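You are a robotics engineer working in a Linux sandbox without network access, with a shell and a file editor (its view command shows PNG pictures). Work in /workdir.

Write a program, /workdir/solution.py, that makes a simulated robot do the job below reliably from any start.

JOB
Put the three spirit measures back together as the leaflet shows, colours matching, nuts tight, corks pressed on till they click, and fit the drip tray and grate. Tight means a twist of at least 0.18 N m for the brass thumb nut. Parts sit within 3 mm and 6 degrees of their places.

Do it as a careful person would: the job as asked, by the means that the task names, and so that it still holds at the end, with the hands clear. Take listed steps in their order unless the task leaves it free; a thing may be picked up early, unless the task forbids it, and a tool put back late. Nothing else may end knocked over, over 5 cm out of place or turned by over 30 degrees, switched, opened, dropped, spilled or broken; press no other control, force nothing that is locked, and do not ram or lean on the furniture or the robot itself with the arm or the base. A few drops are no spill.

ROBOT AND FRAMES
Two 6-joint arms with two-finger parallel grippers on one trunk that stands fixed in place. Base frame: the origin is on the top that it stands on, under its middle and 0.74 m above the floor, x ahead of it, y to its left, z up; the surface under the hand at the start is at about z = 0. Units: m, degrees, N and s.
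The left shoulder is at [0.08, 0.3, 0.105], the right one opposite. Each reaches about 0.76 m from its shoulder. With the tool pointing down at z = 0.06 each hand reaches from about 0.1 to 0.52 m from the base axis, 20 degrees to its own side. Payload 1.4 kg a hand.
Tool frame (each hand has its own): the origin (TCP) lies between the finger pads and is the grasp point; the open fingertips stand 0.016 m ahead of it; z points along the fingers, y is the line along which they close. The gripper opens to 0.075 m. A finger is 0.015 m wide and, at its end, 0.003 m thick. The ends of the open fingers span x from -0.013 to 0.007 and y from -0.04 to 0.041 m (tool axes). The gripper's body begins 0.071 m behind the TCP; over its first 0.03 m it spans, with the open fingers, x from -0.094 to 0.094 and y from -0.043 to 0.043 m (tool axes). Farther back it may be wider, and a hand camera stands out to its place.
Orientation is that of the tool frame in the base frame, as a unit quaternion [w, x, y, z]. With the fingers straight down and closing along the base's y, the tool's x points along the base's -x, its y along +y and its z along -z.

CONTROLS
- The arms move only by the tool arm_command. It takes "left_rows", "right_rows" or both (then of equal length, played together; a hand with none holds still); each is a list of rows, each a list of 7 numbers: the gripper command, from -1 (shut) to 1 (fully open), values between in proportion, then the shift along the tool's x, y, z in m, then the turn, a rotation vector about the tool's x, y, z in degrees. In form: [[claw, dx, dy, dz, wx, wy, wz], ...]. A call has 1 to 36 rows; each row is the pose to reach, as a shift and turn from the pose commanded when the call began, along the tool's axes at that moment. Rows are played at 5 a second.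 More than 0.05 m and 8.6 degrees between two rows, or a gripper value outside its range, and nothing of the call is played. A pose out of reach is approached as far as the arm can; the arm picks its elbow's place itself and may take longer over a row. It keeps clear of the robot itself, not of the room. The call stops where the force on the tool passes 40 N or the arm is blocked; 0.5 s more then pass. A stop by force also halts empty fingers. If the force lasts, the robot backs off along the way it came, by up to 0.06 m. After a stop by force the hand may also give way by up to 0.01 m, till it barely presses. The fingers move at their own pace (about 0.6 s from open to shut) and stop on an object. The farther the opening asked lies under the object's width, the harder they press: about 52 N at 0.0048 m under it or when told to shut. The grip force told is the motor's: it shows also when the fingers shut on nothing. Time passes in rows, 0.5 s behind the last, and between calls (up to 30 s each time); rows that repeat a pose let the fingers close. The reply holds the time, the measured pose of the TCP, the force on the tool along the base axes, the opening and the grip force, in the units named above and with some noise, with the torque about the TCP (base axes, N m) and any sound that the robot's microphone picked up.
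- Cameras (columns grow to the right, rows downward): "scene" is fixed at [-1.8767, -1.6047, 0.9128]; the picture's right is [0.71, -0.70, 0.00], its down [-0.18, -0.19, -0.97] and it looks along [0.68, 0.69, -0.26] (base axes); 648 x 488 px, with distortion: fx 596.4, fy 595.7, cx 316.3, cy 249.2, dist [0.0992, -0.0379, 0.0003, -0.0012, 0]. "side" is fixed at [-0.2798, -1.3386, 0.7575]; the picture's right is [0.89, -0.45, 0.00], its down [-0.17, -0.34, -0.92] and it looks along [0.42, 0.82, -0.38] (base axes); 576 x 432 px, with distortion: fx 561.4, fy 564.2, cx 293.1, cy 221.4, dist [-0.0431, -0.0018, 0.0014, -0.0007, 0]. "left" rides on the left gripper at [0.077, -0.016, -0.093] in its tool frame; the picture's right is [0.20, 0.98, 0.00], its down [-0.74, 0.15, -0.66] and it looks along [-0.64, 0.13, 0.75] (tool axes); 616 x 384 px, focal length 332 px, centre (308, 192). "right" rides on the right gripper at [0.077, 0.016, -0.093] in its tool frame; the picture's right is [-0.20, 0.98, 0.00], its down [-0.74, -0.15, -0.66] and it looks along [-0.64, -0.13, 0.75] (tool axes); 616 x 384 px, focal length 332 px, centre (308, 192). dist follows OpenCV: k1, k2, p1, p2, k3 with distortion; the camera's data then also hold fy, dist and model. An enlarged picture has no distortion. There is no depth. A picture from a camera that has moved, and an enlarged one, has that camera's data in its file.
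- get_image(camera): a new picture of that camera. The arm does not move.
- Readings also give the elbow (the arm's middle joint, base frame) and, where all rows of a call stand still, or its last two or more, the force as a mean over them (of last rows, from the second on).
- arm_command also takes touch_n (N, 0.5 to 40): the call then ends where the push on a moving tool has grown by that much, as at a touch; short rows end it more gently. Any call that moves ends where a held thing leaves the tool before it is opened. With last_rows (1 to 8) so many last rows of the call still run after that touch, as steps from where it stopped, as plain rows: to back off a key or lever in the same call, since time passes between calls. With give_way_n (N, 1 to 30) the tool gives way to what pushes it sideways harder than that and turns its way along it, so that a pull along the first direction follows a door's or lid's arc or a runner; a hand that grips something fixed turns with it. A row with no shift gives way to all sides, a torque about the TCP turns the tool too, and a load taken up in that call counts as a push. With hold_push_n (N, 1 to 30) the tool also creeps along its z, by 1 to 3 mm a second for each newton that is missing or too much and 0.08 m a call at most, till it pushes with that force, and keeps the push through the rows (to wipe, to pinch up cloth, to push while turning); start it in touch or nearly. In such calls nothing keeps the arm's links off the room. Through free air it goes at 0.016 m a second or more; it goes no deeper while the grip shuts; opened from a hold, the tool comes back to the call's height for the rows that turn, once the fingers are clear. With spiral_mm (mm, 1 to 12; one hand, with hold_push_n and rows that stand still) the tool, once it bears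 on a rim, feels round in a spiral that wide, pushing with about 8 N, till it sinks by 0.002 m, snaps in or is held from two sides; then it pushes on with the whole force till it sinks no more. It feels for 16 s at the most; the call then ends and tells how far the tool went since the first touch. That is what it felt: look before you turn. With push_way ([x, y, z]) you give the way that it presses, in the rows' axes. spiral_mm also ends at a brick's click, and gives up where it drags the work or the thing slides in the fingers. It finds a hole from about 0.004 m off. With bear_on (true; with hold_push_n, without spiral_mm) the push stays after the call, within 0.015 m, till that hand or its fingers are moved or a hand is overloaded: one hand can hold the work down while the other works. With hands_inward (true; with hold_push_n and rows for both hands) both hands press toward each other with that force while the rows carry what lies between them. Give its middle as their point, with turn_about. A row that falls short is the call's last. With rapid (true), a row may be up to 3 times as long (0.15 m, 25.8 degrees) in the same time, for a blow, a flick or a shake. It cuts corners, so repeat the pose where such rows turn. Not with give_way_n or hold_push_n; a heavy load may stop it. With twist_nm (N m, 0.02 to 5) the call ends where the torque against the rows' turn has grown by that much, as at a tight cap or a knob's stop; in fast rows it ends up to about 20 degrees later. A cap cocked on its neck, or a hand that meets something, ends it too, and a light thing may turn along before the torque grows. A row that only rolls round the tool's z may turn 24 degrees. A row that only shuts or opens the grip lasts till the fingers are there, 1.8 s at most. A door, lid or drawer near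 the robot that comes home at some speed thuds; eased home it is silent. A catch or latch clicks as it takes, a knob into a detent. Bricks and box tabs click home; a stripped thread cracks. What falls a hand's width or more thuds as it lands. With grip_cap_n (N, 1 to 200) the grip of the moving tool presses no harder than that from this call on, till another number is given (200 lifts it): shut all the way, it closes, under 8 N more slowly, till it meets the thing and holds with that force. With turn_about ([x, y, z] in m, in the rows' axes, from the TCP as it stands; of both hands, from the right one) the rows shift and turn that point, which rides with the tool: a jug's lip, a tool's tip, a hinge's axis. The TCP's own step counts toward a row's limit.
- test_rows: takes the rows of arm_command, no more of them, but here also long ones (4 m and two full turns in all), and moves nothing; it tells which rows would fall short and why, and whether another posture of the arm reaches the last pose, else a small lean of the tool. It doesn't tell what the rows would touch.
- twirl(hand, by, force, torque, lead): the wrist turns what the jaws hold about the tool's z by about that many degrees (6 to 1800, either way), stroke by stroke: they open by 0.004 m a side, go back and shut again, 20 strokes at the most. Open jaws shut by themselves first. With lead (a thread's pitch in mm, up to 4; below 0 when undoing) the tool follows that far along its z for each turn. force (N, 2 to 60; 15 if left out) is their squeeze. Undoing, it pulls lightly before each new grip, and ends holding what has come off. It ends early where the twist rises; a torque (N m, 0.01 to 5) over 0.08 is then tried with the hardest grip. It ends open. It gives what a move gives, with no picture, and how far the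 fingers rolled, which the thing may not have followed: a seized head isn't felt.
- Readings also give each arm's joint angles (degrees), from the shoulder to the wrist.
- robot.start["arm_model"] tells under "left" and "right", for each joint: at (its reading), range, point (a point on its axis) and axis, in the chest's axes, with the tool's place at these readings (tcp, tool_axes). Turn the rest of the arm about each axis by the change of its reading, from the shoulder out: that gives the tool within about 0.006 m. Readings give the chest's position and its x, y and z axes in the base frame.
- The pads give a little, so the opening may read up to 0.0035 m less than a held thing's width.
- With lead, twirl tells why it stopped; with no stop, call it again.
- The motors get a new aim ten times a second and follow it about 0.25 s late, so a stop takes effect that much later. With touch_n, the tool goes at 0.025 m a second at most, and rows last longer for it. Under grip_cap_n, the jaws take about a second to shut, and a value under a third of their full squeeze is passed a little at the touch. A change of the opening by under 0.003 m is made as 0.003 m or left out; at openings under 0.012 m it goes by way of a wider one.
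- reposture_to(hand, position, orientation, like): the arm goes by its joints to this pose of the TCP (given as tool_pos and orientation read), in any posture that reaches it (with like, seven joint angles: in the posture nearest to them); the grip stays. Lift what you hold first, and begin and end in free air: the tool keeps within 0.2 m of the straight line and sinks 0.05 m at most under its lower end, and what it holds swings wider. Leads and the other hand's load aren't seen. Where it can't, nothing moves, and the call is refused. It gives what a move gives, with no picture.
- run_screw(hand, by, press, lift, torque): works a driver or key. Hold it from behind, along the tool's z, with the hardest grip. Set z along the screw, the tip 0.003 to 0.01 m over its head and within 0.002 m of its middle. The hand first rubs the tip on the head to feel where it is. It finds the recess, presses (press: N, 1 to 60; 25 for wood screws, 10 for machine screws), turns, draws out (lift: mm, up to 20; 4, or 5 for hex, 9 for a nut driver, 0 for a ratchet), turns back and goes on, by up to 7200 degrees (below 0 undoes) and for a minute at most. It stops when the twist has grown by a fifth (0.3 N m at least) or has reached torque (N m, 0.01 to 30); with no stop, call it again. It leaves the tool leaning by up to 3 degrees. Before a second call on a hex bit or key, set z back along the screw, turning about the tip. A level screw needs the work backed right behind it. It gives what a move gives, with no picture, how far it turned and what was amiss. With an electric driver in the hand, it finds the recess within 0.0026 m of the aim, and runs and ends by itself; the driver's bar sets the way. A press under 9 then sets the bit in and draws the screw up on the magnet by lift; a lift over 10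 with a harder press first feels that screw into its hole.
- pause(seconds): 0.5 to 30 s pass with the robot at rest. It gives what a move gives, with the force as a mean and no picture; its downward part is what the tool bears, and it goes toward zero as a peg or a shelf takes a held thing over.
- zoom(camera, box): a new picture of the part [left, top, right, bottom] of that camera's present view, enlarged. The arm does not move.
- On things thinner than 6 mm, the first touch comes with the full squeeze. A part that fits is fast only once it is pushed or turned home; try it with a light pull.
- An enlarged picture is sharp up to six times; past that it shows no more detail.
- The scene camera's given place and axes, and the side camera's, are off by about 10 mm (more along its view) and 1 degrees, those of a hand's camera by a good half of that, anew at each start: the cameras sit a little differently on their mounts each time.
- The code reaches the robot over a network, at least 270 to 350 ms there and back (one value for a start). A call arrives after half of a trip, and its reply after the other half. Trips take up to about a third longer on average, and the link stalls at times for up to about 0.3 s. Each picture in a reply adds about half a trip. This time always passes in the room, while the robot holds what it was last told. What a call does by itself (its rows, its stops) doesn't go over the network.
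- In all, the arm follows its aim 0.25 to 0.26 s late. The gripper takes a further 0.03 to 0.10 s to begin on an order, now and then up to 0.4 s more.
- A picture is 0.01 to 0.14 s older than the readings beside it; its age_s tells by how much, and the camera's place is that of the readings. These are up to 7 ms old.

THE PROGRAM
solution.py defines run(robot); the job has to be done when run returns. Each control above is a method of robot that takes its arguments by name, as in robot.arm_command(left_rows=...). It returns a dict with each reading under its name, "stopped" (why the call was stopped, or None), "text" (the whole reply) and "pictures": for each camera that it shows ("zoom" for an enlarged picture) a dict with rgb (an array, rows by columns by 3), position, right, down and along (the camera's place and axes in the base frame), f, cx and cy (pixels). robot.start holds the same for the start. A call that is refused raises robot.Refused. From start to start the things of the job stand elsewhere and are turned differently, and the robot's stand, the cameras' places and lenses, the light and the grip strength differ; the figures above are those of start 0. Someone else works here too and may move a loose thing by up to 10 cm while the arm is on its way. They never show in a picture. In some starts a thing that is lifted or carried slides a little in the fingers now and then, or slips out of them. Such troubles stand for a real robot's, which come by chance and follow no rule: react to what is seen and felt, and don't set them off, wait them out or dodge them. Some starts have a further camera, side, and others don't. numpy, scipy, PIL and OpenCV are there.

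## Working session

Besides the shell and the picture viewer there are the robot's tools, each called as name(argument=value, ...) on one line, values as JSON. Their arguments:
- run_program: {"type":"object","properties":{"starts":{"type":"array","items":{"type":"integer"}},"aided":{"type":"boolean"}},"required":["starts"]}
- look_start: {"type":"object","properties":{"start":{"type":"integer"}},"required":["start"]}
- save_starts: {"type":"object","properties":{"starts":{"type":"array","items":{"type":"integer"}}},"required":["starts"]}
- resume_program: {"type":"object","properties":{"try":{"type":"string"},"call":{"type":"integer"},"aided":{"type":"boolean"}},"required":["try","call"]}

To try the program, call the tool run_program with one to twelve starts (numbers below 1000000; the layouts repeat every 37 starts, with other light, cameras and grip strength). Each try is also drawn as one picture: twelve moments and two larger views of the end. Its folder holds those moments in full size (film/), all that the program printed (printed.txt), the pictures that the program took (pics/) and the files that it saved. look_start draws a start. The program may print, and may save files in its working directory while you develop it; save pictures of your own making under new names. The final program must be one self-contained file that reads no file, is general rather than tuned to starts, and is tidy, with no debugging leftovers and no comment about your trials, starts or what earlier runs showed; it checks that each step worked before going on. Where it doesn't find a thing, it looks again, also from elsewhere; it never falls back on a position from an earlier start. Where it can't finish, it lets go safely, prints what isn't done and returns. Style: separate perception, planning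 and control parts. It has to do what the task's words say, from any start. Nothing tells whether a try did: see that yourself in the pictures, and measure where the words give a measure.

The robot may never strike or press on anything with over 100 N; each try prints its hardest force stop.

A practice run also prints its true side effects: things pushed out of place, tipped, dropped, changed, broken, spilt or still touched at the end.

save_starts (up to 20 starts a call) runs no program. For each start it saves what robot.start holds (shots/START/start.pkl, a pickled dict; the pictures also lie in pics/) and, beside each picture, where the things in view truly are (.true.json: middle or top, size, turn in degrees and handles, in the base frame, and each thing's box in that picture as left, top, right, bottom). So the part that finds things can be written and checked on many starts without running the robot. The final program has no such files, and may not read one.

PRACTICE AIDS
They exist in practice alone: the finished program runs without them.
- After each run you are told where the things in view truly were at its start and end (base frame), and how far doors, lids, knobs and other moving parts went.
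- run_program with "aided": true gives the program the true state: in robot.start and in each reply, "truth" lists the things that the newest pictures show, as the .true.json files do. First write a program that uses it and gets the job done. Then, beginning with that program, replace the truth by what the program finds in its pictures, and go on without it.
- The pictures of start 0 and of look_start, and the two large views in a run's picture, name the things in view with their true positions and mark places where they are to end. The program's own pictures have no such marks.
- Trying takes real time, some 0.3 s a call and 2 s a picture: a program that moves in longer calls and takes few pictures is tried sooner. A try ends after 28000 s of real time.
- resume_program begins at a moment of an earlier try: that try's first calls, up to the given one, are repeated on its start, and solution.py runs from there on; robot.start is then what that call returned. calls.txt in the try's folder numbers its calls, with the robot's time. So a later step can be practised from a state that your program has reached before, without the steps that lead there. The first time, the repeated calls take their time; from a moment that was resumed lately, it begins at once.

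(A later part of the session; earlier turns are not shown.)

```bash
cd /workdir; cat src/look.py
```

```text
# ---------------------------------------------------------------- control: moving and looking

SURVEY = [(yaw, -25, -3, 84, 40, 105) for yaw in (-20, 10, 40, 80, -55, -95, -135)]
REAR_SURVEY = [(yaw, -25, -3, 84, -40, -105) for yaw in (-100, -142)] + [(115, -32, 0, 84, 40, 105), (125, -40, 12, 84, -20, -80)]
HELD = np.array([0.003, 0.0007, 0.003, 0.015, 0.08, 0.03])      # how far a part may sit from where it was (tool axes)
SEATED = np.array([0.002, 0.002, 0.01, 0.04, 0.04, 0.05])      # and from the place where it was left


def span_for(kind):
    """How much an enlarged picture of such a part shows."""
    return 1.3 * max(kind.height, 2 * kind.half_size[0]) + 0.02 if kind.round else 0.5


class Scout:
    """Moves and looks with one arm at a time, while the other waits out of the way or watches."""

    def __init__(self, robot):
        self.scene = Scene()
        self.arms = {hand: Arm(robot, hand, self.scene.calibration) for hand in HANDS}
        self.arm = self.arms['left']

    @property
    def other(self):
        return self.arms[other_than(self.arm.hand)]

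    def obstacles(self, arm=None, **exceptions):
        hand = (arm or self.arm).hand
        return obstacles_in(self.scene, hand, beside=self.arms[other_than(hand)], **exceptions)

    def park(self, arm):
        if not arm.parked:
            arm.go(mirrored(arm.hand, PARKED), self.obstacles(arm))

    def use(self, hand):
        """Puts that arm to work, with the other out of the way."""
        self.park(self.arms[other_than(hand)])
        self.arm = self.arms[hand]
        return self.arm

    def retreat(self, distance=0.045, **exceptions):
        arm = self.arm
        tool = plan_retreat(arm.hand, arm.pose, self.obstacles(**exceptions), arm.balls, distance)
        if tool is not None:
            arm.slide(tool, 0.1)

    @staticmethod
    def rise(arm):
        """From the start, straight up and back, before anything is known about the table."""
        x, y, z = arm.commanded.p
        arm.play([Pose((x - 0.0008 * lean, y, max(z, 0.13 + 0.0046 * lean)), tool_axes(0, np.radians(lean)))
                  for lean in (1, 6, 11, 16, 22, 28, 34, 40)])
        arm.fix_command()
        arm.follow([mirrored(arm.hand, PARKED)])

    def find_mount(self):
        arm = self.arm
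        for posture in SURVEY[:3]:
            arm.follow([mirrored(arm.hand, posture)])
            picture = arm.picture(arm.pose @ (0, 0, 0.005), 0.065)
            picture.camera, picture.blocked[:] = nominal_mount(arm.hand), 0
            mount = fit_mount(arm.hand, [picture])
            if mount is not None:
                self.scene.calibration.mounts[arm.hand] = mount
                return
        raise Trouble(f'the {arm.hand} camera does not make out its fingers')

    def sweep(self, postures):
        """Wide pictures from those of the postures that can be reached."""
        arm, pictures = self.arm, []
        for posture in postures:
            obstacles, posture = self.obstacles(), mirrored(arm.hand, posture)
            if obstacles.clearance(arm.hand, posture, hand_balls(arm.hand, 0))[0] > 0.02:
                arm.go(posture, obstacles, 0)
                pictures.append(arm.picture())
        return pictures

    def survey(self):
        """Finds the station, where the hands truly are, the loose parts and the room."""
        scene, views = self.scene, {}
        for arm in self.arms.values():
            self.rise(arm)
        for hand in HANDS:
            self.use(hand)
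            self.find_mount()
            views[hand] = self.sweep(SURVEY)
        found = {hand: find_station(views[hand]) for hand in HANDS}
        nearer, farther = sorted(HANDS, key=lambda hand: -found[hand][0])
        if found[nearer][0] < 0.45:
            raise Trouble('the station is nowhere to be seen')
        scene.calibration.place_station(found[nearer][1])
        for hand in (nearer, farther):
            for view in clearest(views[hand], scene.station @ corners_of(BEAM_LOW, BEAM_HIGH), 2):
                scene.calibration.moved(hand, 0.1)
                scene.correct([view])
                scene.locate_station([view])
        views = views[nearer] + views[farther]
        scene.correct(views)
        scene.take_in(views)
        scene.room = Room(scene.station)
        scene.room.take_in(views, scene.loose)
        for hand in HANDS[::-1]:
            self.use(hand)
            self.calibrate()

    def view_from(self, point, distance, elevation, turn, length=np.zeros(3)):
        """Brings the camera to see a point from that far and high, if it can.

        It looks from the arm's side, or from the station's front for a thing of some length, turned by so much."""
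        arm, obstacles = self.arm, self.obstacles()
        side = -self.scene.station.R[:, 0] if length.any() else ARM_BASE[arm.hand] - point
        posture, cost = view_posture(arm.hand, point, arm.posture, obstacles, distance, elevation, heading_of(side) + turn, length=length)
        note('view', arm.hand, turn, round(cost, 1))
        if posture is not None:
            arm.go(posture, obstacles, FULL_OPENING)
        return posture is not None

    def watch(self, point, elevation):
        """Brings the other hand's camera to see a point across the working hand's line of sight, if it can."""
        watcher, obstacles = self.other, self.obstacles(self.other)
        if watcher.parked:
            posture, cost = view_posture(watcher.hand, point, watcher.posture, obstacles, 0.28, elevation, across=unit(self.arm.eye - point))
            note('watch', round(cost, 1))
            if posture is not None:
                watcher.go(posture, obstacles, FULL_OPENING)
                self.scene.locate_station([self.side_picture(point)], point)

    def side_picture(self, point, span=None):
        """The watching hand's picture, with the working arm marked where it hides the point or what is before it."""
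        arm, picture = self.arm, self.other.picture(span and point, span)
        centres, radii = arm_balls(arm.hand, arm.posture[None], hand_balls(arm.hand, arm.gap))
        picture.block_balls(centres[0], radii, np.linalg.norm(point - picture.camera.p) + (span / 4 if span else np.inf))
        return picture

    def calibrate(self):
        """Looks at the station from several sides, to learn how this arm strays from its readings."""
        for turn, elevation in ((0.7, 45), (-0.6, 45), (0, 32)):
            if self.view_from(self.scene.station @ (0, 0, 0.1), 0.3, elevation, turn):
                self.scene.locate_station([self.arm.picture()])

    def look_at(self, point, seed=0, length=np.zeros(3)):
        """Brings a camera over the point and updates the parts there. Tells whether one could get there."""
        options = [(*view_posture(hand, point, arm.posture, obstacles_in(self.scene, hand), length=length, seed=seed), hand)
                   for hand, arm in self.arms.items()]
        posture, _, hand = min(options, key=lambda option: option[1] + 4 * np.linalg.norm(point - ARM_BASE[option[2]]))
        if posture is not None:
            self.use(hand).go(posture, self.obstacles(), FULL_OPENING)
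            self.scene.take_in([self.arm.picture()])
        return posture is not None

    def inspect(self, part, seed):
        """A close look at a spotted part. Returns what is there, or None."""
        scene, part.sure = self.scene, False
        reached = self.look_at(part.middle, seed, part.length)
        there = [other for other in scene.loose if overlap(part, other) and other.kind in relatives(part.kind) and not other.sure]
        scene.loose = [other for other in scene.loose if other not in there]
        kinds = scene.missing(relatives(part.kind)) or [part.kind]
        if reached and there:
            span = span_for(part.kind) + 0.01 if part.kind in OPAQUE else 0.16 if part.kind.round else 0.2
            seen = identify(scene.without_plate(scene.without_station(self.arm.picture(there[0].middle, span))), there[0], kinds)
            note('inspect', part.kind.name, '->', seen.kind.name, seen.middle, seen.pose.R[:, 2], round(seen.trust, 2))
            if seen.trust > (0.42 if seen.kind in TUBES.values() else 0.5):
                scene.confirm(seen)
                return seen
        note('not there', part.kind.name, part.middle, reached, len(there))
        scene.dismissed += there
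        return None

    def search(self):
        """Looks farther and farther afield, yielding after each look."""
        scene = self.scene
        for part in scene.dismissed[-2:]:
            scene.dismissed = []
            yield self.look_at(part.middle, seed=99)
        for y in (0.06, -0.06):
            scene.dismissed = []
            yield self.look_at(scene.station @ (0.085, y, 0))
        for postures, hand in itertools.product((REAR_SURVEY, SURVEY), HANDS):
            self.use(hand)
            views, scene.dismissed = self.sweep(postures), []
            scene.take_in(views)
            scene.room.take_in(views, scene.loose)
            yield True

    def find(self, kind, but=()):
        """A loose part of this kind, freshly seen from near, but none of those given."""
        search = self.search()
        for look in range(40):
            spotted = [part for part in self.scene.candidates(kind) if part not in but]
            if spotted:
                part = self.inspect(spotted[0], look)
                if part and part.kind is kind:
                    return part
            elif next(search, None) is None:
                break
        raise NotFound(f'no {kind.name} is to be found')

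    def see_held(self, picture=None):
        """Measures how the part sits in the fingers; if it has slid, it is sought farther off."""
        arm = self.arm
        kind, tool, guess = arm.held.kind, arm.pose, arm.carried.pose
        picture = picture or arm.picture(guess @ kind.middle, span_for(kind))
        axes, pads = np.kron(np.eye(2), tool.R), tool @ PADS
        anchor = guess if kind.round else tool @ arm.taken.pose
        fit = fit_shape([picture], kind.shape, anchor, axes @ np.diag(HELD ** 2) @ axes.T, pads, 0.006, [guess])
        if likeness(picture, kind, fit) < 0.62:
            starts = [guess.nudged(np.r_[0, 0, 0, tool.R[:, 1] * turn], pads) for turn in np.radians(np.arange(-45, 46, 5))]
            other = fit_shape([picture], kind.shape, anchor, axes @ np.diag((3 * HELD) ** 2) @ axes.T, pads, 0.014, starts)
            fit = other if likeness(picture, kind, other) > likeness(picture, kind, fit) + 0.04 else fit
        x = (tool.inv() @ fit.pose).offset_from((arm.held if kind.round else arm.taken).pose, PADS); note('  held', kind.name, x[:3] * 1000, np.degrees(x[3:]), round(likeness(picture, kind, fit), 2), fit.count, 'gap', arm.gap)
        if likeness(picture, kind, fit) < 0.35:
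            raise Trouble(f'the {kind.name} does not show in the fingers')
        arm.held = Part(kind, tool.inv() @ fit.pose)

    def sight(self, place, height):
        """Measures the held part, and the station where the part's foot will be at that height over its place."""
        arm, kind = self.arm, self.arm.held.kind
        point = self.scene.goal(kind, place).raised(height).p
        close = arm.picture((point + arm.carried.middle) / 2, span_for(kind) + 0.02)
        self.see_held(close)
        pictures = [close] if close.f < 1.3 * arm.lens['f'] else [arm.picture(), close]
        self.scene.locate_station([picture.without(arm.carried.pose @ kind.hull, grow=0.0005) for picture in pictures], point)
        if not self.other.parked:
            self.see_from_aside(close, point)

    def see_from_aside(self, close, point):
        """Measures the held part with both cameras: the watching one tells how far it is from the other."""
        arm, part = self.arm, self.arm.carried
        side = self.side_picture(part.middle, span_for(part.kind) + 0.04)
        located = self.scene.locate_station([side.without(part.pose @ part.kind.hull, grow=0.002)], point)
        self.scene.correct([side, close])
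        part, sight, spread = arm.carried, unit(part.middle - arm.eye), np.diag([0.0015] * 3 + [0.03] * 3) ** 2
        spread[:3, :3] += 0.006 ** 2 * np.outer(sight, sight)
        seen = fit_part(side, part.kind, part.pose, 0.012, spread, (0,) if part.kind.round else (0, -1.5, 1.5), [close])
        x = seen.pose.offset_from(part.pose, part.middle); note('  aside', x[:3] * 1000, np.degrees(x[3:]), round(seen.trust, 2), located)
        if located and seen.trust > 0.4:
            arm.held = Part(part.kind, arm.pose.inv() @ seen.pose)

    def picture_of_place(self, kind, place, height=0.0, span=None, aside=False):
        """A close picture of a part's place. Its camera is corrected by what shows of the station round the part."""
        scene, goal = self.scene, self.scene.goal(kind, place)
        picture = (self.side_picture if aside else self.arm.picture)(goal.raised(height) @ kind.middle, span or span_for(kind) + 0.04)
        scene.locate_station([picture.without(np.vstack([goal @ kind.hull, goal.raised(height) @ kind.hull]), grow=0.002)], goal.p)
        scene.correct([picture])
        return picture

    def looks_at_round(self, kind, place):
        """Yields the part that was left at its place, as it shows from where the hands are and then from elsewhere."""
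        scene, height, highest = self.scene, NUT_REST * (kind is NUT), rims_of(kind, place)[0][0] + 0.012
        pictures = [self.picture_of_place(kind, place, height, aside=aside) for aside in (True, False)[int(self.other.parked):]]
        yield fit_part(pictures[0], kind, scene.goal(kind, place).raised(height), 0.012, SEATED, others=pictures[1:])
        for hand, turn in itertools.product((self.arm.hand, self.other.hand), (0.6, -0.6)):
            self.use(hand)
            if self.view_from(scene.goal(kind, place).raised(highest / 2) @ kind.middle, 0.2, 35, turn):
                picture = self.picture_of_place(kind, place, highest / 2, span_for(kind) + 0.04 + highest)
                yield seek_over(picture, kind, scene.goal(kind, place), highest)

    def looks_at_long(self, kind, place):
        """Yields the long part that was left at its place, each time from two views of all of it and of its ends."""
        scene, earlier = self.scene, []
        for hand, (turn, elevation) in itertools.product((self.arm.hand, self.other.hand), ((0.6, 42), (-0.4, 72))):
            arm, goal = self.use(hand), scene.goal(kind, place)
            if self.view_from(goal @ kind.middle, 0.22, elevation, turn, goal.R[:, 1]):
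                pictures = [arm.picture()] + [arm.picture(goal @ (0, y, 0.01), 0.1) for y in (0.08, -0.08)]
                scene.locate_station([picture.without(goal @ TRAY.hull, grow=0.001) for picture in pictures], goal.p)
                scene.correct(pictures)
                if earlier:
                    yield seek_long(pictures + earlier, kind, scene.goal(kind, place), LONG_LEFT, 0.03)
                earlier = pictures

    def examine(self, kind, place):
        """The part that was left at its place, as it sits there, or None. It takes two clear looks to find fault."""
        scene, seen = self.scene, []
        for look, part in enumerate((self.looks_at_round if kind.round else self.looks_at_long)(kind, place)):
            note('check', kind.name, place, np.array(scene.misfit(part, place)) * (1000, 1000, 57.3), scene.offset(part, place).p * 1000, round(part.trust, 2))
            if part.trust > 0.5 and scene.sits_right(part, place):
                return part
            seen.append(part)
            if look > 0 and sum(part.trust > 0.55 for part in seen) > 1:
                break
        return max((part for part in seen if part.trust > 0.4), key=lambda part: part.trust, default=None)

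    def nut_gap(self, place, guess):
        """How far the nut is over its head."""
        picture, spread = self.picture_of_place(NUT, place, guess, 0.06), [0.002, 0.002, 0.004, 0.02, 0.02, 0.02]
        goals = [self.scene.goal(kind, place) for kind in (NUT, HEADS[place])]
        nut = fit_part(picture, NUT, goals[0].raised(guess), 0.007, spread)
        head = fit_part(picture.without(nut.pose @ NUT.hull), HEADS[place], goals[1], 0.006, spread)
        note('  gap', np.array([(nut.pose.p - goals[0].p)[2], (head.pose.p - goals[1].p)[2]]) * 1000, round(nut.trust, 2), round(head.trust, 2))
        if nut.trust < 0.35:
            raise Trouble(f'the nut does not show on the {place} rod')
        return (nut.pose.p - goals[0].p)[2] - (head.pose.p - goals[1].p)[2] * (head.trust > 0.35)
```

```bash
cd /workdir; cat src/work.py
```

```text
# ---------------------------------------------------------------- control: the job

ATTEMPTS = 16
NUT_SQUEEZE, TWIST_STOP, TIGHT = 50, 0.25, 0.32         # N, N m, N m
CAUGHT = 0.0035         # a part that stays this far above where it is lowered to has met something
RUBBING = ((0.005, 0), (0.006, 0.005), (0.006, -0.005), (0.008, 0))     # to and fro, and aside (m)
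CORK_FORCES, CLICKS = np.arange(4, 33, 2), ('snap', 'click')


class Fitter(Scout):
    """Fits the parts in the leaflet's order."""

    def __init__(self, robot):
        super().__init__(robot)
        self.done, self.troubled, self.origins = [], False, []      # origins: where the held part lay before
        self.tried = {hand: [] for hand in HANDS}       # the grips of the present step

    # -- picking up and laying down

    def grip(self, part, move):
        """Goes to the part, looks at it once more and closes the fingers on it."""
        scene, arm, kind = self.scene, self.use(move.hand), part.kind
        width = float(kind.width_in(move.grasp))
        self.tried[arm.hand].append(part.pose @ move.grasp)
        arm.go(arm.posture_for(backed(part.pose @ move.grasp, STAND_OFF)), self.obstacles(), width + FINGER_ROOM)
        picture, loose = arm.picture(part.middle, span_for(kind) + 0.025), part in scene.loose
        if kind.round:
            seen = seek_round(picture, kind, part.pose) if loose else fit_part(picture, kind, part.pose, 0.018)
        else:
            seen = seek_long([picture], kind, part.pose, LONG_RESTING if loose else LONG_LEFT / 2, 0.018)
        note('take', kind.name, arm.hand, (seen.middle - part.middle) * 1000, round(seen.trust, 2))
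        if seen.trust > 0.45:
            part.pose = seen.at_rest().pose
        elif loose and self.obstacles(without=part).in_view(part.middle, arm.eye[None], 0.03)[0] > 0.003:
            raise Trouble(f'the {kind.name} is no longer there')
        tool = part.pose @ move.grasp
        arm.slide(backed(tool, 0.03))
        arm.settle(backed(tool, 0.03), 0.002)
        arm.slide(tool.raised(0.004))
        arm.settle(tool.raised(0.004), 0.001, 3)
        arm.slide(tool, 0.02)
        if arm.pose.p[2] > tool.p[2] + 0.009:
            raise Trouble(f'the fingers do not get down round the {kind.name}')
        arm.relax()
        arm.set_opening(0, grip_cap_n=kind.squeeze)
        note('gripped', arm.gap, arm.reply[arm.hand + '_grip_force'], arm.pose.offset_from(tool, tool.p)[:3] * 1000)
        if not max(0.0008, width - 0.006) < arm.gap < width + 0.004:
            raise Missed(f'the fingers did not close on the {kind.name}')
        off_middle = (arm.pose.inv() @ tool.p)[1]
        arm.held = arm.taken = Part(kind, Pose((0, -off_middle, 0)) @ arm.pose.inv() @ part.pose)

    def let_go(self, **exceptions):
        arm = self.arm
        arm.relax()
        arm.set_opening(max(arm.gap, arm.held.kind.width_in(arm.held.pose.inv())) + RELEASE_ROOM, grip_cap_n=200)
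        arm.held = None
        self.retreat(**exceptions)

    def lay_down(self, poses):
        """Lays the held part on the table in one of the poses."""
        arm = self.use(self.arm.hand)
        obstacles = self.obstacles()
        tool = plan_laying(arm.hand, arm.held, poses, obstacles)
        if tool is None:
            tool = plan_laying(arm.hand, arm.taken, self.origins + poses, obstacles)
        if tool is None:
            raise Trouble(f'there is no place to lay the {arm.held.kind.name}')
        arm.go(arm.posture_for(tool.raised(LIFT)), obstacles)
        arm.slide(tool.raised(0.012))
        arm.slide(tool.raised(-0.008), 0.02, touch_n=6)
        part = arm.carried.at_rest()
        note('laid', (arm.pose.p - tool.p) * 1000)
        self.scene.loose.append(part)
        self.let_go(without=part)

    def tip_over(self, part):
        """Pushes a long part that stands on its edge back onto its foot."""
        hand, tools = plan_tipping(self.scene, part)
        if hand is None:
            raise Trouble(f'neither hand can tip the {part.kind.name} back')
        arm = self.use(hand)
        arm.go(arm.posture_for(tools[0]), self.obstacles(), FULL_OPENING)
        planned = part.pose.raised(part.kind.half_size[0] - part.middle[2])
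        seen = seek_long([arm.picture()], part.kind, planned, LONG_RESTING)
        shift = (seen.middle - planned @ part.kind.middle) * (seen.trust > 0.3)
        note('tip', shift * 1000, round(seen.trust, 2))
        arm.set_opening(0)
        for tool in tools[1:]:
            arm.slide(tool.shifted(shift), 0.04)
        self.scene.loose.remove(part)
        self.look_for_fallen(part)

    def fetch(self, kind, place):
        """Takes such a part from the table in a way that lets it be fitted, if need be by laying it down between."""
        scene, awkward = self.scene, []
        for _ in range(6):
            part = self.find(kind, awkward)
            if not kind.round and not part.upright:
                self.tip_over(part)
                continue
            move = plan_move(scene, part, place, self.tried)
            if move is None:
                awkward.append(part)
                if not scene.missing([kind]) and len(awkward) == len(scene.candidates(kind)):
                    break
                continue
            note('move', kind.name, move.hand, 'cost', round(move.cost, 2), 'lean', np.degrees(lean_of(move.grasp)).round(), move.relay and move.relay.p)
            self.grip(part, move)
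            scene.loose.remove(part)
            self.origins = [part.pose.raised(-(part.pose @ kind.hull)[:, 2].min())] * (not scene.on_station(part.middle))
            self.arm.slide(self.arm.pose.raised(LIFT), 0.1)
            self.see_held()
            if move.relay is None:
                return
            self.lay_down([move.relay])
        raise Trouble(f'neither hand can get a useful grip on the {kind.name}')

    def retake(self, part, place):
        """Takes hold of a part that has not gone down into its place."""
        level = Part(part.kind, Pose(R=turn_between(part.pose.R[:, 2], UP) @ part.pose.R))
        level.pose = level.pose.shifted(part.middle - level.middle)
        move = plan_move(self.scene, level, place, self.tried)
        if move is None:
            raise Trouble(f'neither hand can get at the {part.kind.name}')
        note('retake', part.kind.name, move.hand, round(move.cost, 2), np.degrees(lean_of(move.grasp)).round())
        try:
            self.grip(level, move)
        except Missed:
            if part.trust < 0.55:
                self.scene.fitted.remove((part.kind, place))
            raise
        self.scene.fitted.remove((part.kind, place))
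        self.arm.slide(self.arm.pose.raised(0.01))
        self.see_held()

    # -- putting a held part in its place

    def bring(self, place):
        """Carries the held part to where its way in begins, and measures it against the station."""
        arm, kind, station = self.arm, self.arm.held.kind, self.scene.station
        grasp, start = Pose.stack([arm.held.pose.inv()]), way_in(arm.hand, kind, place, station)[0]
        cost = fitting_strain(arm.hand, kind, place, grasp, station, self.obstacles(bare=place))[:, 0]
        note('bring', round(cost.min(), 1))
        if not np.isfinite(cost.min()):
            raise Trouble(f'the {kind.name} sits too badly in the fingers')
        arm.go(arm.posture_for(tools_for(kind, start, grasp)[cost.argmin(), 0]), self.obstacles())
        if kind in TUBES.values():
            self.see_held()
        else:
            self.sight(place, (ROD_TOP[place] - goal_of(kind, place).p[2]) if kind.round else 0)
        if kind is RING or not kind.round:
            self.reach(self.tool_for(way_in(arm.hand, kind, place, self.scene.station)[1]), place)
        if not kind.round:
            self.sight(place, 0)
            before, under = (self.tool_for(pose) for pose in way_in(arm.hand, kind, place, self.scene.station)[1:3])
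            arm.settle(before, 0.0015)
            self.reach(under, place)
            note('under', arm.pose.offset_from(under, under.p)[:3] * 1000)

    def reach(self, tool, place):
        """Slides the held part on at its place, unless it sits so askew that the arm would strike something."""
        arm = self.arm
        if self.obstacles(bare=place).clearance(arm.hand, arm.posture_for(tool), hand_balls(arm.hand, arm.gap))[0] < -0.004:
            raise Trouble(f'the {arm.held.kind.name} sits too badly in the fingers')
        arm.slide(tool)

    def tool_for(self, goal):
        """The tool's pose that brings the held part to the goal, with the least turn its symmetries allow."""
        now, held = self.arm.carried.pose, self.arm.held
        if held.kind.round:
            R = turn_between(now.R[:, 2], goal.R[:, 2]) @ now.R
        else:
            R = max((goal @ held.kind.symmetries).R, key=lambda R: np.trace(R.T @ now.R))
        return Pose(goal.p, R) @ held.pose.inv()

    def aim(self, place, height):
        """The tool's pose with the held part that high over its place."""
        return self.tool_for(self.scene.goal(self.arm.held.kind, place).raised(height))

    def height(self, place):
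        return self.arm.carried.pose.p[2] - goal_of(self.arm.held.kind, place).p[2]

    def lowest_hold(self, place):
        """How far over its place the held part is when the hand can follow it no farther down the rod."""
        arm, kind = self.arm, self.arm.held.kind
        heights = np.arange(0, ROD_TOP[place] - goal_of(kind, place).p[2], 0.002)
        tools = Pose.stack([self.aim(place, height) for height in heights])
        gaps = self.obstacles(bare=place).clearance(arm.hand, inverse(arm.hand, tools.p, tools.R),
                                                    hand_balls(arm.hand, kind.width + RELEASE_ROOM))
        return heights[np.flatnonzero(np.r_[True, gaps[:-5] < 0.008])[-1]]

    def rub(self, place, stroke, aside):
        """Rubs the held part lightly to and fro on the rim that it has met, while it drifts aside and back."""
        arm, tool, steps = self.arm, self.aim(place, self.height(place)), np.arange(1, 19)[:, None]
        across = unit(tool.R[:, 1] * (1, 1, 0))
        shifts = stroke * np.sin(steps * np.pi / 3) * np.cross(across, UP) + aside * np.sin(steps * np.pi / 18) * across
        arm.trace([tool.shifted(shift) for shift in shifts], [(-1.5 * UP, arm.held.pose.p)] * len(steps))

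    def nestle(self, place, rim, end):
        """Works a long part down between its guides, from that height over its place to 'end'.

        One corner goes down first and is pushed against the guide at that end; then the front edge goes down and
        is pushed against the guides in front; then the back edge goes down. The grate's legs need the front only."""
        arm, kind = self.arm, self.arm.held.kind
        stages, spare = (NESTLING[4:], 0.008) if end > 0 else (NESTLING, 0.006 if kind is TRAY else 0.0045)
        stage = plan_nestling(self.scene, kind, place, self.aim(place, 0), spare)
        over, under = (stage(stages[0], height)[0] for height in (rim + 0.003, end - 0.005 * (end == 0)))
        self.reach(over, place)
        arm.settle(over, 0.0015, 3)
        arm.slide(under, 0.02)
        landed = arm.pose.p[2] - stage(stages[0], 0)[0].p[2]
        rows = [stage(values, landed - 0.0015) for before, after in zip(stages, stages[1:]) for values in np.linspace(before, after, 5)[1:]]
        note('  landed', round(landed * 1000, 1), truth_of(arm))
        arm.trace([row[0] for row in rows], [row[1:] for row in rows])
        note('  nestled', round(self.height(place) * 1000, 1), truth_of(arm))
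        if kind is GRATE and end == 0:
            self.sight(place, 0)
            note('  seated', self.scene.offset(arm.carried, place).p * 1000, np.array(self.scene.misfit(arm.carried, place)) * (1000, 1000, 57.3))
            arm.settle(self.aim(place, self.height(place)), 0.001, 2)

    def descend(self, place, end):
        """Lowers the held part to that height over its place, rubbing it free where it catches. Tells whether it got there."""
        while True:
            height = max(end, self.height(place) - 0.015)
            tool = self.aim(place, height - 0.003)
            self.arm.slide(tool, 0.025)
            note('  down', round(height * 1000, 1), 'at', round(self.height(place) * 1000, 1), self.arm.pose.offset_from(tool, tool.p)[:2] * 1000, self.arm.force)
            for stroke, aside in RUBBING:
                if self.height(place) > height + CAUGHT:
                    self.rub(place, stroke, aside)
                    self.arm.slide(tool, 0.025)
                    note('  stirred', round(self.height(place) * 1000, 1), self.arm.pose.offset_from(tool, tool.p)[:2] * 1000, self.arm.force)
            if self.height(place) > height + CAUGHT + 0.001:
                return False
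            if height == end:
                return True

    def enter(self, place, rim, end):
        """Takes the held part past the rim that it meets at that height over its place, and on down to 'end'.

        If it keeps catching, the other hand watches."""
        arm, kind = self.arm, self.arm.held.kind
        for attempt in range(4):
            arm.slide(self.aim(place, rim + 0.006))
            if attempt > 1:
                self.watch(arm.carried.middle, 35)
            self.sight(place, rim)
            if not kind.round:
                return self.nestle(place, rim, end)
            tool = self.aim(place, rim + 0.003)
            self.reach(tool, place)
            arm.settle(tool)
            note('enter', round(rim * 1000, 1), arm.pose.offset_from(tool, tool.p)[:3] * 1000, np.degrees(arm.pose.offset_from(tool, tool.p)[3:]))
            if self.descend(place, max(end, self.lowest_hold(place)) if kind is FLOAT else end):
                if end > 0.002 or kind is CORK:
                    return
                self.sight(place, 0)
                note('seated', np.array(self.scene.misfit(arm.carried, place)) * (1000, 1000, 57.3), self.scene.offset(arm.carried, place).p * 1000)
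                if self.scene.misfit(arm.carried, place)[1] < end + 0.003:
                    return
        if self.height(place) > rim - 0.006:
            arm.slide(self.aim(place, rim + 0.006))
        raise Trouble(f'the {kind.name} does not go down into its place')

    def put_on(self, place):
        """Lowers the held part into its place, past those rims that still lie below it."""
        rims = rims_of(self.arm.held.kind, place)
        for arm in self.arms.values():
            arm.heard = ''
        if self.height(place) > rims[0][0] + 0.07 and not self.descend(place, rims[0][0] + 0.06):
            raise Trouble(f'the {self.arm.held.kind.name} does not go over the rod')
        for rim, end in rims:
            if self.height(place) > rim - 0.005 or rim == rims[-1][0]:
                self.enter(place, rim, end)

    def fit(self, kind, place):
        """One go at fitting a part, or at checking one that has been left at its place. Tells whether it sits right."""
        scene = self.scene
        if (kind, place) not in scene.fitted:
            try:
                self.fetch(kind, place)
            except NotFound:
                scene.fitted.append((kind, place))      # it may have fallen into its place
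                raise
            self.bring(place)
        else:
            part = self.examine(kind, place)
            if part is None:
                scene.fitted.remove((kind, place))
                self.look_for_fallen(Part(kind, scene.goal(kind, place)))
                return False
            if scene.sits_right(part, place):
                return True
            self.retake(part, place)
        self.put_on(place)
        scene.fitted.append((kind, place))
        self.let_go(bare=place)
        return False

    # -- nuts and corks

    def turn_nut(self, tools, stride):
        """One stroke with the nut in the fingers. Tells whether the twist rose to what counts as tight."""
        arm, at = self.arm, 0
        while at < len(tools) - 1:
            if not arm.trace(tools[at + stride::stride] + tools[-1:], twist_nm=TWIST_STOP):
                break
            at = max(at, int(np.argmax([np.trace(tool.R.T @ arm.pose.R) for tool in tools])))
            for at in range(at + 1, min(at + 7, len(tools))):
                arm.trace([tools[at]])
                note('  twist', at, arm.twist, arm.gap)
                if arm.twist > TIGHT:
                    return True
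        return arm.twist > TIGHT

    def tighten(self, place):
        """Screws the nut down stroke by stroke, slowly toward the end, and lets go once it is tight."""
        hand, stroke = plan_stroke(self.scene, place)
        if len(stroke) < 8:
            raise Trouble(f'neither hand can turn the nut on the {place} rod')
        arm, gap, middle, opening = self.use(hand), NUT_REST / 2, len(stroke) // 2, NUT.width + RELEASE_ROOM
        view = clear_view_in(self.scene, place, hand, stroke)
        note('strokes', hand, len(stroke) * 2.5, np.degrees(lean_of(stroke[0])).round(), view, middle)

        def tools(spare=0.0):
            return list((self.scene.goal(NUT, place) @ stroke).raised(max(gap - 0.001, 0.004) + spare))

        def swing(start, end):
            if start != end:
                arm.trace([tools(0.0015)[i] for i in (*range(start, end, 3 if end > start else -3), end, end)])
            return end

        arm.go(arm.posture_for(backed(tools(0.003)[view], 0.04)), self.obstacles(), opening)
        gap, at = self.nut_gap(place, gap), view
        arm.slide(tools(0.0015)[view])
        for count in range(int(3 * 2 * np.pi * NUT_REST / PITCH / STROKE_STEP / len(stroke))):
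            if count % 4 == 1 or gap < 0.002:
                at = swing(at, view)
                gap = self.nut_gap(place, gap)
            slow = gap < 0.0012
            first, last = (max(0, middle - 17), min(len(stroke) - 1, middle + 17)) if slow else (0, len(stroke) - 1)
            swing(at, first)
            arm.settle(tools()[first], 0.002, 2)
            arm.set_opening(0, grip_cap_n=NUT_SQUEEZE)
            tight = self.turn_nut(tools()[first:last + 1], 1 if slow else 3)
            note('turned', count, 'gap', round(gap * 1000, 1), 'twist', arm.twist, arm.gap, arm.force)
            arm.set_opening(opening)
            at = int(np.argmax([np.trace(tool.R.T @ arm.pose.R) for tool in tools()]))
            gap = max(0.0, gap - (at - first) * STROKE_STEP / (2 * np.pi) * PITCH)
            if tight:
                at = swing(at, view)
                gap = self.nut_gap(place, gap)
                if gap < 0.001:
                    self.retreat(bare=place)
                    return
        raise Trouble(f'the nut on the {place} rod does not come tight')

    def press(self, place):
        """Presses the cork down with the shut fingertips, harder and harder, until it has clicked."""
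        scene = self.scene
        hand, tool = plan_press(scene, place)
        if hand is None:
            raise Trouble(f'neither hand can press the cork on the {place} rod')
        arm = self.use(hand)

        def over(height):
            return (scene.goal(CORK, place) @ tool).raised(CORK.height + height)

        arm.go(arm.posture_for(over(0.025)), self.obstacles(), 0.004)
        scene.locate_station([arm.picture()], scene.goal(CORK, place).p)
        arm.slide(over(0.008))
        arm.settle(over(0.008))
        arm.slide(over(-0.002), 0.02)
        for force in CORK_FORCES:
            clicked = any(sound in arm.heard for sound in CLICKS)
            posture = arm.posture_for(over(max(arm.pose.p[2] - over(0).p[2], -0.006) - 0.001))
            arm.follow([posture + yielding(hand, posture, -force * UP)], 0.5)
            note('  push', force, round((arm.pose.p[2] - over(0).p[2]) * 1000, 1), arm.pose.offset_from(over(0), over(0).p)[:2] * 1000, arm.force, arm.heard)
            if clicked and force >= 16 or arm.pose.p[2] < over(-0.014).p[2]:
                break
        arm.follow([posture], 0.5)
        arm.slide(over(0.025))

    # -- when things go wrong

    def look_for_fallen(self, part):
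        self.scene.fallen.add(part.kind)
        self.scene.dismissed = []
        self.look_at(part.middle * (1, 1, 0))

    def is_at(self, part, place):
        """Whether a part is round its rod, or over the plate and under the spouts."""
        aside, over, _ = self.scene.misfit(part, place)
        if part.kind.round:
            return aside < 0.016 and part.pose.p[2] < ROD_TOP[place] + 0.002
        return aside < 0.03 and over < 0.03

    def recover(self, place):
        """Makes the hand that was at work empty and free again."""
        scene, arm = self.scene, self.arm
        if arm.cornered:
            arm.back_out()
        if arm.held is None:
            if arm.opening == 0:
                arm.set_opening(arm.gap + RELEASE_ROOM, grip_cap_n=200)
            self.retreat()
            return
        part, kind = arm.carried, arm.held.kind
        lost = arm.gap < max(0.0008, kind.width_in(arm.held.pose.inv()) - 0.007) or 'left the tool' in arm.reply['text']
        if self.is_at(part, place) or lost and scene.misfit(part, place)[0] < 0.07:
            if (kind, place) not in scene.fitted:
                scene.fitted.append((kind, place))
            self.let_go(bare=place)
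        elif lost:
            arm.held = None
            self.look_for_fallen(part)
        else:
            self.lay_down(free_poses(scene, kind, self.obstacles(), kind.rests if kind is CORK else kind.rests[:1]))

    def persist(self, attempt, place):
        """Repeats an attempt until it tells of success."""
        reason = 'it did not succeed'
        for _ in range(ATTEMPTS):
            try:
                if self.troubled:
                    self.recover(place)
                    self.troubled = False
                if attempt():
                    return
            except Trouble as trouble:
                note('TROUBLE', trouble)
                reason, self.troubled = trouble, True
        raise Trouble(reason)

    # -- the whole job

    def advance(self, kind, place):
        """Does what comes next for a part, and tells whether it is finished."""
        if not self.fit(kind, place):
            return False
        if kind is NUT:
            self.tighten(place)
        if kind is CORK and not any(sound in arm.heard for arm in self.arms.values() for sound in CLICKS):
            self.press(place)
            return False
        return True

    def work(self):
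        if self.scene.room is None:
            self.survey()
            for kind in TUBES.values():
                if self.scene.missing([kind]):
                    self.persist(lambda: self.find(kind), kind.colour)
            keep(self, 'survey')
        for kind, place in STEPS[len(self.done):]:
            self.persist(lambda: self.advance(kind, place), place)
            self.done.append((kind, place))
            self.tried = {hand: [] for hand in HANDS}
            keep(self, f'{kind.name} {place}')

    def set_down(self):
        """Lowers the held part until it meets something, and lets go of it there."""
        arm = self.arm
        for _ in range(8):
            if arm.slide(arm.pose.raised(-0.04), 0.025, touch_n=6):
                break
        self.let_go()

    def finish(self):
        """Leaves the hands empty and clear of the work, as far as that can be done."""
        place = STEPS[min(len(self.done), len(STEPS) - 1)][1]
        for action in (lambda: (self.arm.held or self.troubled) and self.recover(place), lambda: self.arm.held and self.set_down(),
                       lambda: self.park(self.other), lambda: self.park(self.arm)):
            try:
                action()
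            except Trouble as trouble:
                print(f'While clearing the hands: {trouble}.')


def run(robot):
    fitter = Fitter(robot)
    try:
        fitter.work()
    except Trouble as trouble:
        left = ', '.join(f'{kind.name} ({place})' for kind, place in STEPS[len(fitter.done):])
        print(f'Stopped, because {trouble}. Not done: {left}.')
    fitter.finish()
```

```bash
cd /workdir/tmp; cat cal_sel2.py; echo ------; cat cal_sel.py; echo -----; cat a2.py; echo ----; cat allsc.py; echo ----; cat why.py; cat ed.py; cat rp.py
```

```text
from cal_sel import *
import cal_sel
r=np.radians
cur=dict(tx_base=.003,ty_base=.003,tz_base=.002,rx_base=r(.5),ry_base=r(.8),tx_tool=.002,ty_tool=.001,tz_tool=.001,rx_tool=r(.4),ry_tool=r(.4),tx_yaw=.001,tz_up=.001,tx_fore=.001)
G={'off_arm':[0,1,2],'off_wr':[3,4,5],'give_arm':[7,8],'give_wr':[9,10,11],'play':[15,16,17],'play_arm':[13,14]}
sp=Calibration.SPREAD[:18].copy();sp[[13,14]]=r(.05);loc=.7
def tot(cur,sp,loc): return sum(evid(x,cur,loc,sp) for x in D)
best=tot(cur,sp,loc);print(best,tot({},Calibration.SPREAD[:18],1))
for rnd in range(2):
  for k in ['loc',*cur,*G]:
    for f in (.5,2):
      c=dict(cur);s=sp.copy();l=loc
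      if k=='loc': l*=f**.5
      elif k in c: c[k]*=f
      else: s[G[k]]*=f
      v=tot(c,s,l)
      if v>best+.5: best,cur,sp,loc=v,c,s,l;break
print(best,loc,{k:round(v*(1000 if k[0]=='t' else 57.3),2) for k,v in cur.items()},np.degrees(sp).round(2))
for x in D: evid(x,cur,loc,sp,True)
names=[k for k in PRE['035_start27'][0][1] if k not in cur];sig=lambda k:.0015 if k[0]=='t' else r(.5)
print(sorted((((tot({**cur,k:sig(k)},sp,loc)-best).round(),k) for k in names),reverse=True)[:8])
------
from sc import *
D={**pickle.load(open('cal0.pkl','rb')),**pickle.load(open('cal1.pkl','rb'))}
def screws(hand,q):
    pl,ax=arm_frames(hand,q);tcp=pl[-1];sw=ax[3]@about(2,q[4]);out={}
    fr={'base':(ARM_BASE[hand]*(1,1,0),np.eye(3)),'yaw':(pl[0],ax[0]),'up':(pl[1],ax[1]),'fore':(pl[2],ax[2]),'wr':(pl[3],ax[3]),'sw':(pl[3],sw),'tool':(tcp+ax[4]@(.077,0,-.093),ax[4])}
    for k,(o,R) in fr.items():
        for i,a in enumerate('xyz'):
            out[f'r{a}_{k}']=np.r_[np.cross(R[:,i],tcp-o),R[:,i]];out[f't{a}_{k}']=np.r_[R[:,i],0,0,0]
    J=jacobian(hand,q)
    for i in range(6): out[f'g{i}']=J[:,i]*q[i];out[f's{i}']=J[:,i]*np.sin(2*q[i]);out[f'c{i}']=J[:,i]*np.cos(2*q[i])
    return out
PRE={run:[(d,screws(d[1],d[2]),jacobian(d[1],d[2]),Calibration.terms(d[1],d[2])[:,:18]) for d in data] for run,(st,data) in D.items()}
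def evid(run,extra,local=1.,spread=None,verbose=False):
    st=D[run][0];ks=list(extra);m=18+len(ks);sp=np.r_[Calibration.SPREAD[:18] if spread is None else spread,[extra[k] for k in ks]]
    P=np.r_[.02,.02,.06,sp,sp]+1e-9;x=np.zeros(3+2*m)
    for it in range(3):
        H=[];y=[];Rn=[]
        S=Pose((*(st[:2]+x[:2]),0),about(2,st[2]+x[2]))
        for (n,hand,r,Tp,TR,I,piv,held),sc,J,tm in PRE[run]:
            o=3+m*HANDS.index(hand);th=x[o:o+m];E=np.array([sc[k] for k in ks]).reshape(-1,6).T
            pred=forward(hand,r+tm@th[:18]);pred=pred.nudged(E@th[18:],pred.p);obs=S@Pose(Tp,TR);pv=S@piv
            res=obs.offset_from(pred,pv);L=np.eye(6);L[:3,3:]=-np.cross(np.eye(3),pv-pred.p).T*-1
            h=np.zeros((6,len(x)));h[:,o:o+m]=L@np.c_[J@tm,E];h[0,0]=h[1,1]=h[5,2]=-1;h[:3,2]=-np.cross(UP,pv-S.p)
            A=np.kron(np.eye(2),S.R);N=np.linalg.inv(A@I@A.T)+Calibration.FIT_NOISE+(L@J*Calibration.LOCAL*local)@(L@J*Calibration.LOCAL*local).T
            W=np.linalg.inv(np.linalg.cholesky(N));H.append(W@h);y.append(W@(res+h@x));Rn.append(np.linalg.slogdet(N)[1])
        H=np.vstack(H);y=np.concatenate(y);A=(H*P).T@(H*P)+np.eye(len(x));x=P*np.linalg.solve(A,(H*P).T@y)
    chi=((y-H@x)**2).sum()
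    if verbose: print(run[-2:],'chi/n %.2f'%(chi/len(y)),*[dict(zip(ks,(x[3+m*i+18:3+m*i+m]*[1000 if k[0]=='t' else 57.3 for k in ks]).round(1).tolist())) for i in (0,1)])
    return -.5*(chi+((x/P)**2).sum()+np.linalg.slogdet(A)[1]+sum(Rn))
if __name__=='__main__':
  d=PRE['035_start27'][0];names=[k for k in d[1]]
  sig=lambda k:.003 if k[0]=='t' else np.radians(1.) if k[0] in 'rg' else np.radians(.5)
  cur={};tot=lambda ex,**k:np.array([evid(r,ex,**k) for r in D])
  base=tot(cur);print(list(D));print('local',[(l,(tot(cur,local=l)-base).sum().round()) for l in (.5,.7,1.5)])
  for rnd in range(5):
    sc=sorted(((tot({**cur,k:sig(k)})-base,k) for k in names if k not in cur),key=lambda t:-t[0].sum())
    print([(k,v.sum().round()) for v,k in sc[:6]],sc[0][0].round(),flush=True);cur[sc[0][1]]=sig(sc[0][1]);base=base+sc[0][0];names=[k for v,k in sc[:22]]
  for r in D: evid(r,cur,verbose=True)
-----
from allsc import *
import time
part=int(sys.argv[1]);only=[int(x) for x in sys.argv[2:]]
for i,(n,S) in enumerate(allscenes()):
    if (part<2 and i%2!=part) or only and n not in only: continue
    out=[];t0=time.time()
    for kind,c in STEPS:
        ps=S.candidates(kind);ps=[p for p in ps if p.kind is kind]
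        if ps:
            m=plan_move(S,ps[0],c,{h:[] for h in HANDS})
            if m is None or m.cost>8+2*(not kind.round): out.append(kind.name.split()[-1]+str(ps[0].middle[:2].round(2))+(':NONE' if m is None else ':%s%.1f/%d%s'%(m.hand[0],m.cost,round(np.degrees(lean_of(m.grasp))),'R' if m.relay else '')))
            S.loose.remove(ps[0])
        else: out.append('no '+kind.name)
        S.fitted.append((kind,c))
    print(n,S.calibration.state[:3].round(2),'%.0fs'%(time.time()-t0),' '.join(out),flush=True)
----
from rp import *
import glob,re
def allscenes():
    for run,S,W in scenes(): yield int(re.search(r'(\d+)$',run).group(1))%37,S
    for d in sorted(glob.glob('/workdir/runs/03[3579]_start*')):
        st=sorted(int(re.search(r'state_(\d+)',f).group(1)) for f in glob.glob(d+'/state_*.pkl'))
        if st:
            S=state(d.split('/')[-1],st[0]).scene;S.loose=[p for p in S.loose if p.trust>.23];yield int(d.split('start')[1])%37,S
----
from allsc import *
SC=dict(allscenes())
def why(S,part,top=3):
    kind=part.kind;pose=part.pose.raised(-(part.pose@kind.hull)[:,2].min())
    for hand in HANDS:
        o=obstacles_in(S,hand,part);T=tools_for(kind,pose,kind.grasps);sh=T.p.shape[:2];W=np.broadcast_to(kind.width_in(kind.grasps)+FINGER_ROOM,sh).ravel()
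        L=np.broadcast_to(np.degrees(lean_of(kind.grasps)),sh).ravel()
        T=Pose(T.p.reshape(-1,3),T.R.reshape(-1,3,3));st=[T,backed(T,STAND_OFF),T.raised(LIFT)];Q=[inverse(hand,s.p,s.R) for s in st]
        room=np.min([joint_room(q) for q in Q],0);i=np.flatnonzero((room>0)&(np.abs(T.R[:,2,1])<.1))
        if not len(i): print(hand,'no reach',room.max());continue
        G=np.array([o.clearance(hand,q[i],hand_balls(hand,W[i][0]),.02) for q in Q]);print(hand,len(i),'in reach')
        for j in np.argsort(-G.min(0))[:top]:
            k=i[j];s=G[:,j].argmin();b=hand_balls(hand,W[k]);c,r=arm_balls(hand,Q[s][k][None],b);d=o.distance(c)[0]-r;m=d.argmin()
            print('   lean',L[k].round(),'head',np.degrees(heading_of(-T.R[k,:,0]+T.R[k,:,2])).round(),'gaps',(G[:,j]*1000).round(),'room',room[k].round(),'ball',m,c[0,m].round(3),round(d[m]*1000),'roomd',round((S.room.distance(c[0,m][None])[0]-r[m])*1000),'own',(own_clearance(hand,Q[s][k][None],c[:,:len(b)],b[:,3])*1000).round())
if __name__=='__main__':
  for n,k,xy in ((26,FLOAT,(.129,.288)),(25,FLOAT,(.03,.18)),(25,CORK,(.31,.05)),(30,NUT,(-.03,-.32)),(30,CORK,(.13,-.26)),(24,GRATE,(.34,-.73)),(27,GRATE,(.46,-.15)),(2,TRAY,(.61,.06))):
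    S=SC[n];p=min([p for p in S.loose if p.kind is k],key=lambda p:np.linalg.norm(p.middle[:2]-xy));print('==',n,k.name,p.middle.round(3),p.pose.R[:,2].round(1),round(p.trust,2))
    S2=copy.copy(S);order=[a for a,b in STEPS];S2.loose=[x for x in S.loose if order.index(x.kind)>=order.index(k)];why(S2,p)
def ed(f,*pairs):
    p='/workdir/src/'+f+'.py';s=open(p).read()
    for a,b in zip(pairs[::2],pairs[1::2]):
        if '…' in a:
            h,t=a.split('…');assert s.count(h)==1,(f,h,s.count(h));i=s.index(h);j=s.index(t,i+len(h)) if t else len(s);s=s[:i]+b+s[j:]
        else:
            assert s.count(a)==1,(f,a,s.count(a));s=s.replace(a,b)
    open(p,'w').write(s)
"replay helpers: pic(run,n) -> Picture with camera; scene_at(run,n)"
from sc import *
import functools
@functools.lru_cache(None)
def LOG(run): return load2('/workdir/runs/'+run)
def pic(run,n):
    e=LOG(run)[n-1];v=e['view'];p=Picture(picdata(e),Pose(*v['cam']));p.hand=v['hand'];p.reading=v['reading'];p.tint=tint_of(p.rgb)-v['tint'];p.blocked=cv2.imdecode(v['blocked'],0);p.gap=v['gap']
    p.tool=p.camera@Pose(*v['mount']).inv();p.held=v['held'] and Part(KN[v['held'][0]],Pose(*v['held'][1:]))
    S=p.scene=Scene();S.calibration.state=v['state'].copy();S.calibration.covariance=v['cov'].copy();S.calibration.mounts[p.hand]=Pose(*v['mount'])
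    return p
class U(pickle.Unpickler):
    def persistent_load(s,k):
        if k[0]=='kind': return KN[k[1]]
        if k[0]=='room': u=U(open(s.folder+'/room.pkl','rb'));return u.load()
        return globals()[k[1].lstrip('_')] if k[0]=='class' else None
def state(run,n):
    u=U(open(f'/workdir/runs/{run}/state_{n}.pkl','rb'));u.folder='/workdir/runs/'+run;return u.load()
```

```bash
cd /workdir; sed -n 1,140p src/track.py | grep -n "def \|class " ; grep -n "^def \|^class " src/track.py src/find.py; sed -n '/^def fit_shape/,/^def [a-z_]*(.*$/p' src/track.py | head -80; cat tmp/st.py
```

```text
9:class Shape:
12:    def __init__(self):
17:    def _add(self, points, tangents, radius, weight):
21:    def line(self, a, b, radius=0.0, step=0.003, weight=1.0, taper=0.0):
28:    def outline(self, corners, **options):
32:    def circle(self, radius, z, x=0.0, y=0.0, step=0.002, weight=1.0):
37:    def cylinder(self, radius, bottom, top, x=0.0, y=0.0, step=0.002, rims=(1, 1), weight=1.0):
44:    def turned(self, profile, rings, step=0.0012):
57:    def box(self, low, high, rounding=0.0, step=0.003, weight=1.0):
69:    def include(self, other, at, weight=1.0):
77:    def edges(self, eye):
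86:    def hides(self, points, eye):
105:class Picture:
108:    def __init__(self, data, camera):
116:    def project(self, points):
121:    def ray(self, pixels):
125:    def on_level(self, pixels, z):
129:    def shows(self, pixels, border=3):
135:    def block(self, points, grow=0.0):
src/track.py:9:class Shape:
src/track.py:105:class Picture:
src/track.py:199:def best_shifts(picture, shape, poses, reach, covariance):
src/track.py:230:def match_edges(picture, shape, pose, blur):
src/track.py:245:class Fit:
src/track.py:252:def covariance_of(spread):
src/track.py:257:def fit_shape(pictures, shape, guess, spread, pivot=None, reach=0.003, starts=None, blur=0.0015):
src/track.py:268:def seek_shape(pictures, shape, guess, spread, pivot, reach):
src/track.py:281:def refine(pictures, shape, pose, guess, covariance, pivot, blur):
src/find.py:17:def tint_of(rgb):
src/find.py:22:def table_tint(rgb):
src/find.py:30:def bare_mask(picture):
src/find.py:34:def has_colour(tints, colour):
src/find.py:40:def disc(radius):
src/find.py:44:class Part:
src/find.py:74:def relatives(kind):
src/find.py:81:def within_reach(point):
src/find.py:85:def turned_about(pose, pivot, degrees):
src/find.py:89:def resting(rest, point, yaw=0.0):
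src/find.py:93:def resting_at(picture, pixel, kind, rest, yaw=0.0):
src/find.py:98:def ways_to_rest(kind, step=np.pi / 6):
src/find.py:104:def tints_at(picture, points):
src/find.py:110:def band_share(picture, kind, pose):
src/find.py:123:def colour_share(picture, kind, pose):
src/find.py:129:def outline_mask(picture, kind, pose, grow=0.0):
src/find.py:137:def lies_free(picture, kind, pose):
src/find.py:148:def likeness(picture, kind, fit):
src/find.py:157:def fit_part(picture, kind, pose, reach, spread=RESTING, turns=(0,), others=()):
src/find.py:164:def seek_round(picture, kind, pose):
src/find.py:170:def seek_long(pictures, kind, pose, spread, reach=0.025):
src/find.py:179:def identify(picture, part, kinds):
src/find.py:196:def seek_over(picture, kind, goal, highest):
src/find.py:210:def opaque_parts(picture):
src/find.py:240:def tube_parts(picture, kinds, toppled):
src/find.py:261:class Ground:
src/find.py:306:def clearest(pictures, points, count):
src/find.py:313:def ground_of(pictures, level=0.0):
src/find.py:319:def find_station(pictures):
src/find.py:332:def long_parts(pictures, toppled):
src/find.py:350:class Room:
def fit_shape(pictures, shape, guess, spread, pivot=None, reach=0.003, starts=None, blur=0.0015):
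    """Fits a shape's pose to pictures. The guess holds within 'spread' (six deviations or their covariance).

    It first seeks as far as 'reach' round the starts, or round the guess."""
    covariance = covariance_of(spread)
    pose = best_shifts(pictures[0], shape, starts or [guess], reach, covariance[:3, :3])[0]
    if reach > 0.015:
        pose = best_shifts(pictures[0], shape, [pose], reach / 3, covariance[:3, :3])[0]
    return refine(pictures, shape, pose, guess, covariance, guess.p if pivot is None else pivot, blur)


def seek_shape(pictures, shape, guess, spread, pivot, reach):
import glob,re,sys,collections
rows=[]
for f in sorted(sum([glob.glob(f'/workdir/runs/{r}_*/notes.txt') for r in sys.argv[1:]],[])):
    kind=lean=None;seq=''
    def flush():
        if kind and seq: rows.append((kind,lean,seq,f.split('/')[-2],n0))
    for l in open(f):
        w=l.split()
        if len(w)<2: continue
        if w[1] in('move','retake'):
            flush();seq='';n0=w[0]
            m=re.search(r'(move|retake) (.*?) (left|right) (cost \S+ lean|\S+) (\S+)',l);kind=m.group(2).split()[-1]+('' if w[1]=='move' else '*');lean=float(m.group(5))
        elif w[1]=='enter': seq+='E'
        elif w[1]=='stirred': seq+='s'
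        elif w[1]=='TROUBLE': seq+='T'
    flush()
by=collections.defaultdict(list)
for k,lean,seq,r,n in rows: by[k].append((lean,seq,r,n))
for k,v in by.items():
    base={'tube':'EE','head':'EE'}.get(k,'E')
    print(k,len(v),'clean',sum(s==base for _,s,_,_ in v),'leans ok',dict(collections.Counter(int(l) for l,s,_,_ in v if s==base).most_common()))
    print('    ',[(int(l),s,r[2]+r[-2:],int(n)) for l,s,r,n in v if s!=base and s!='T'])
```

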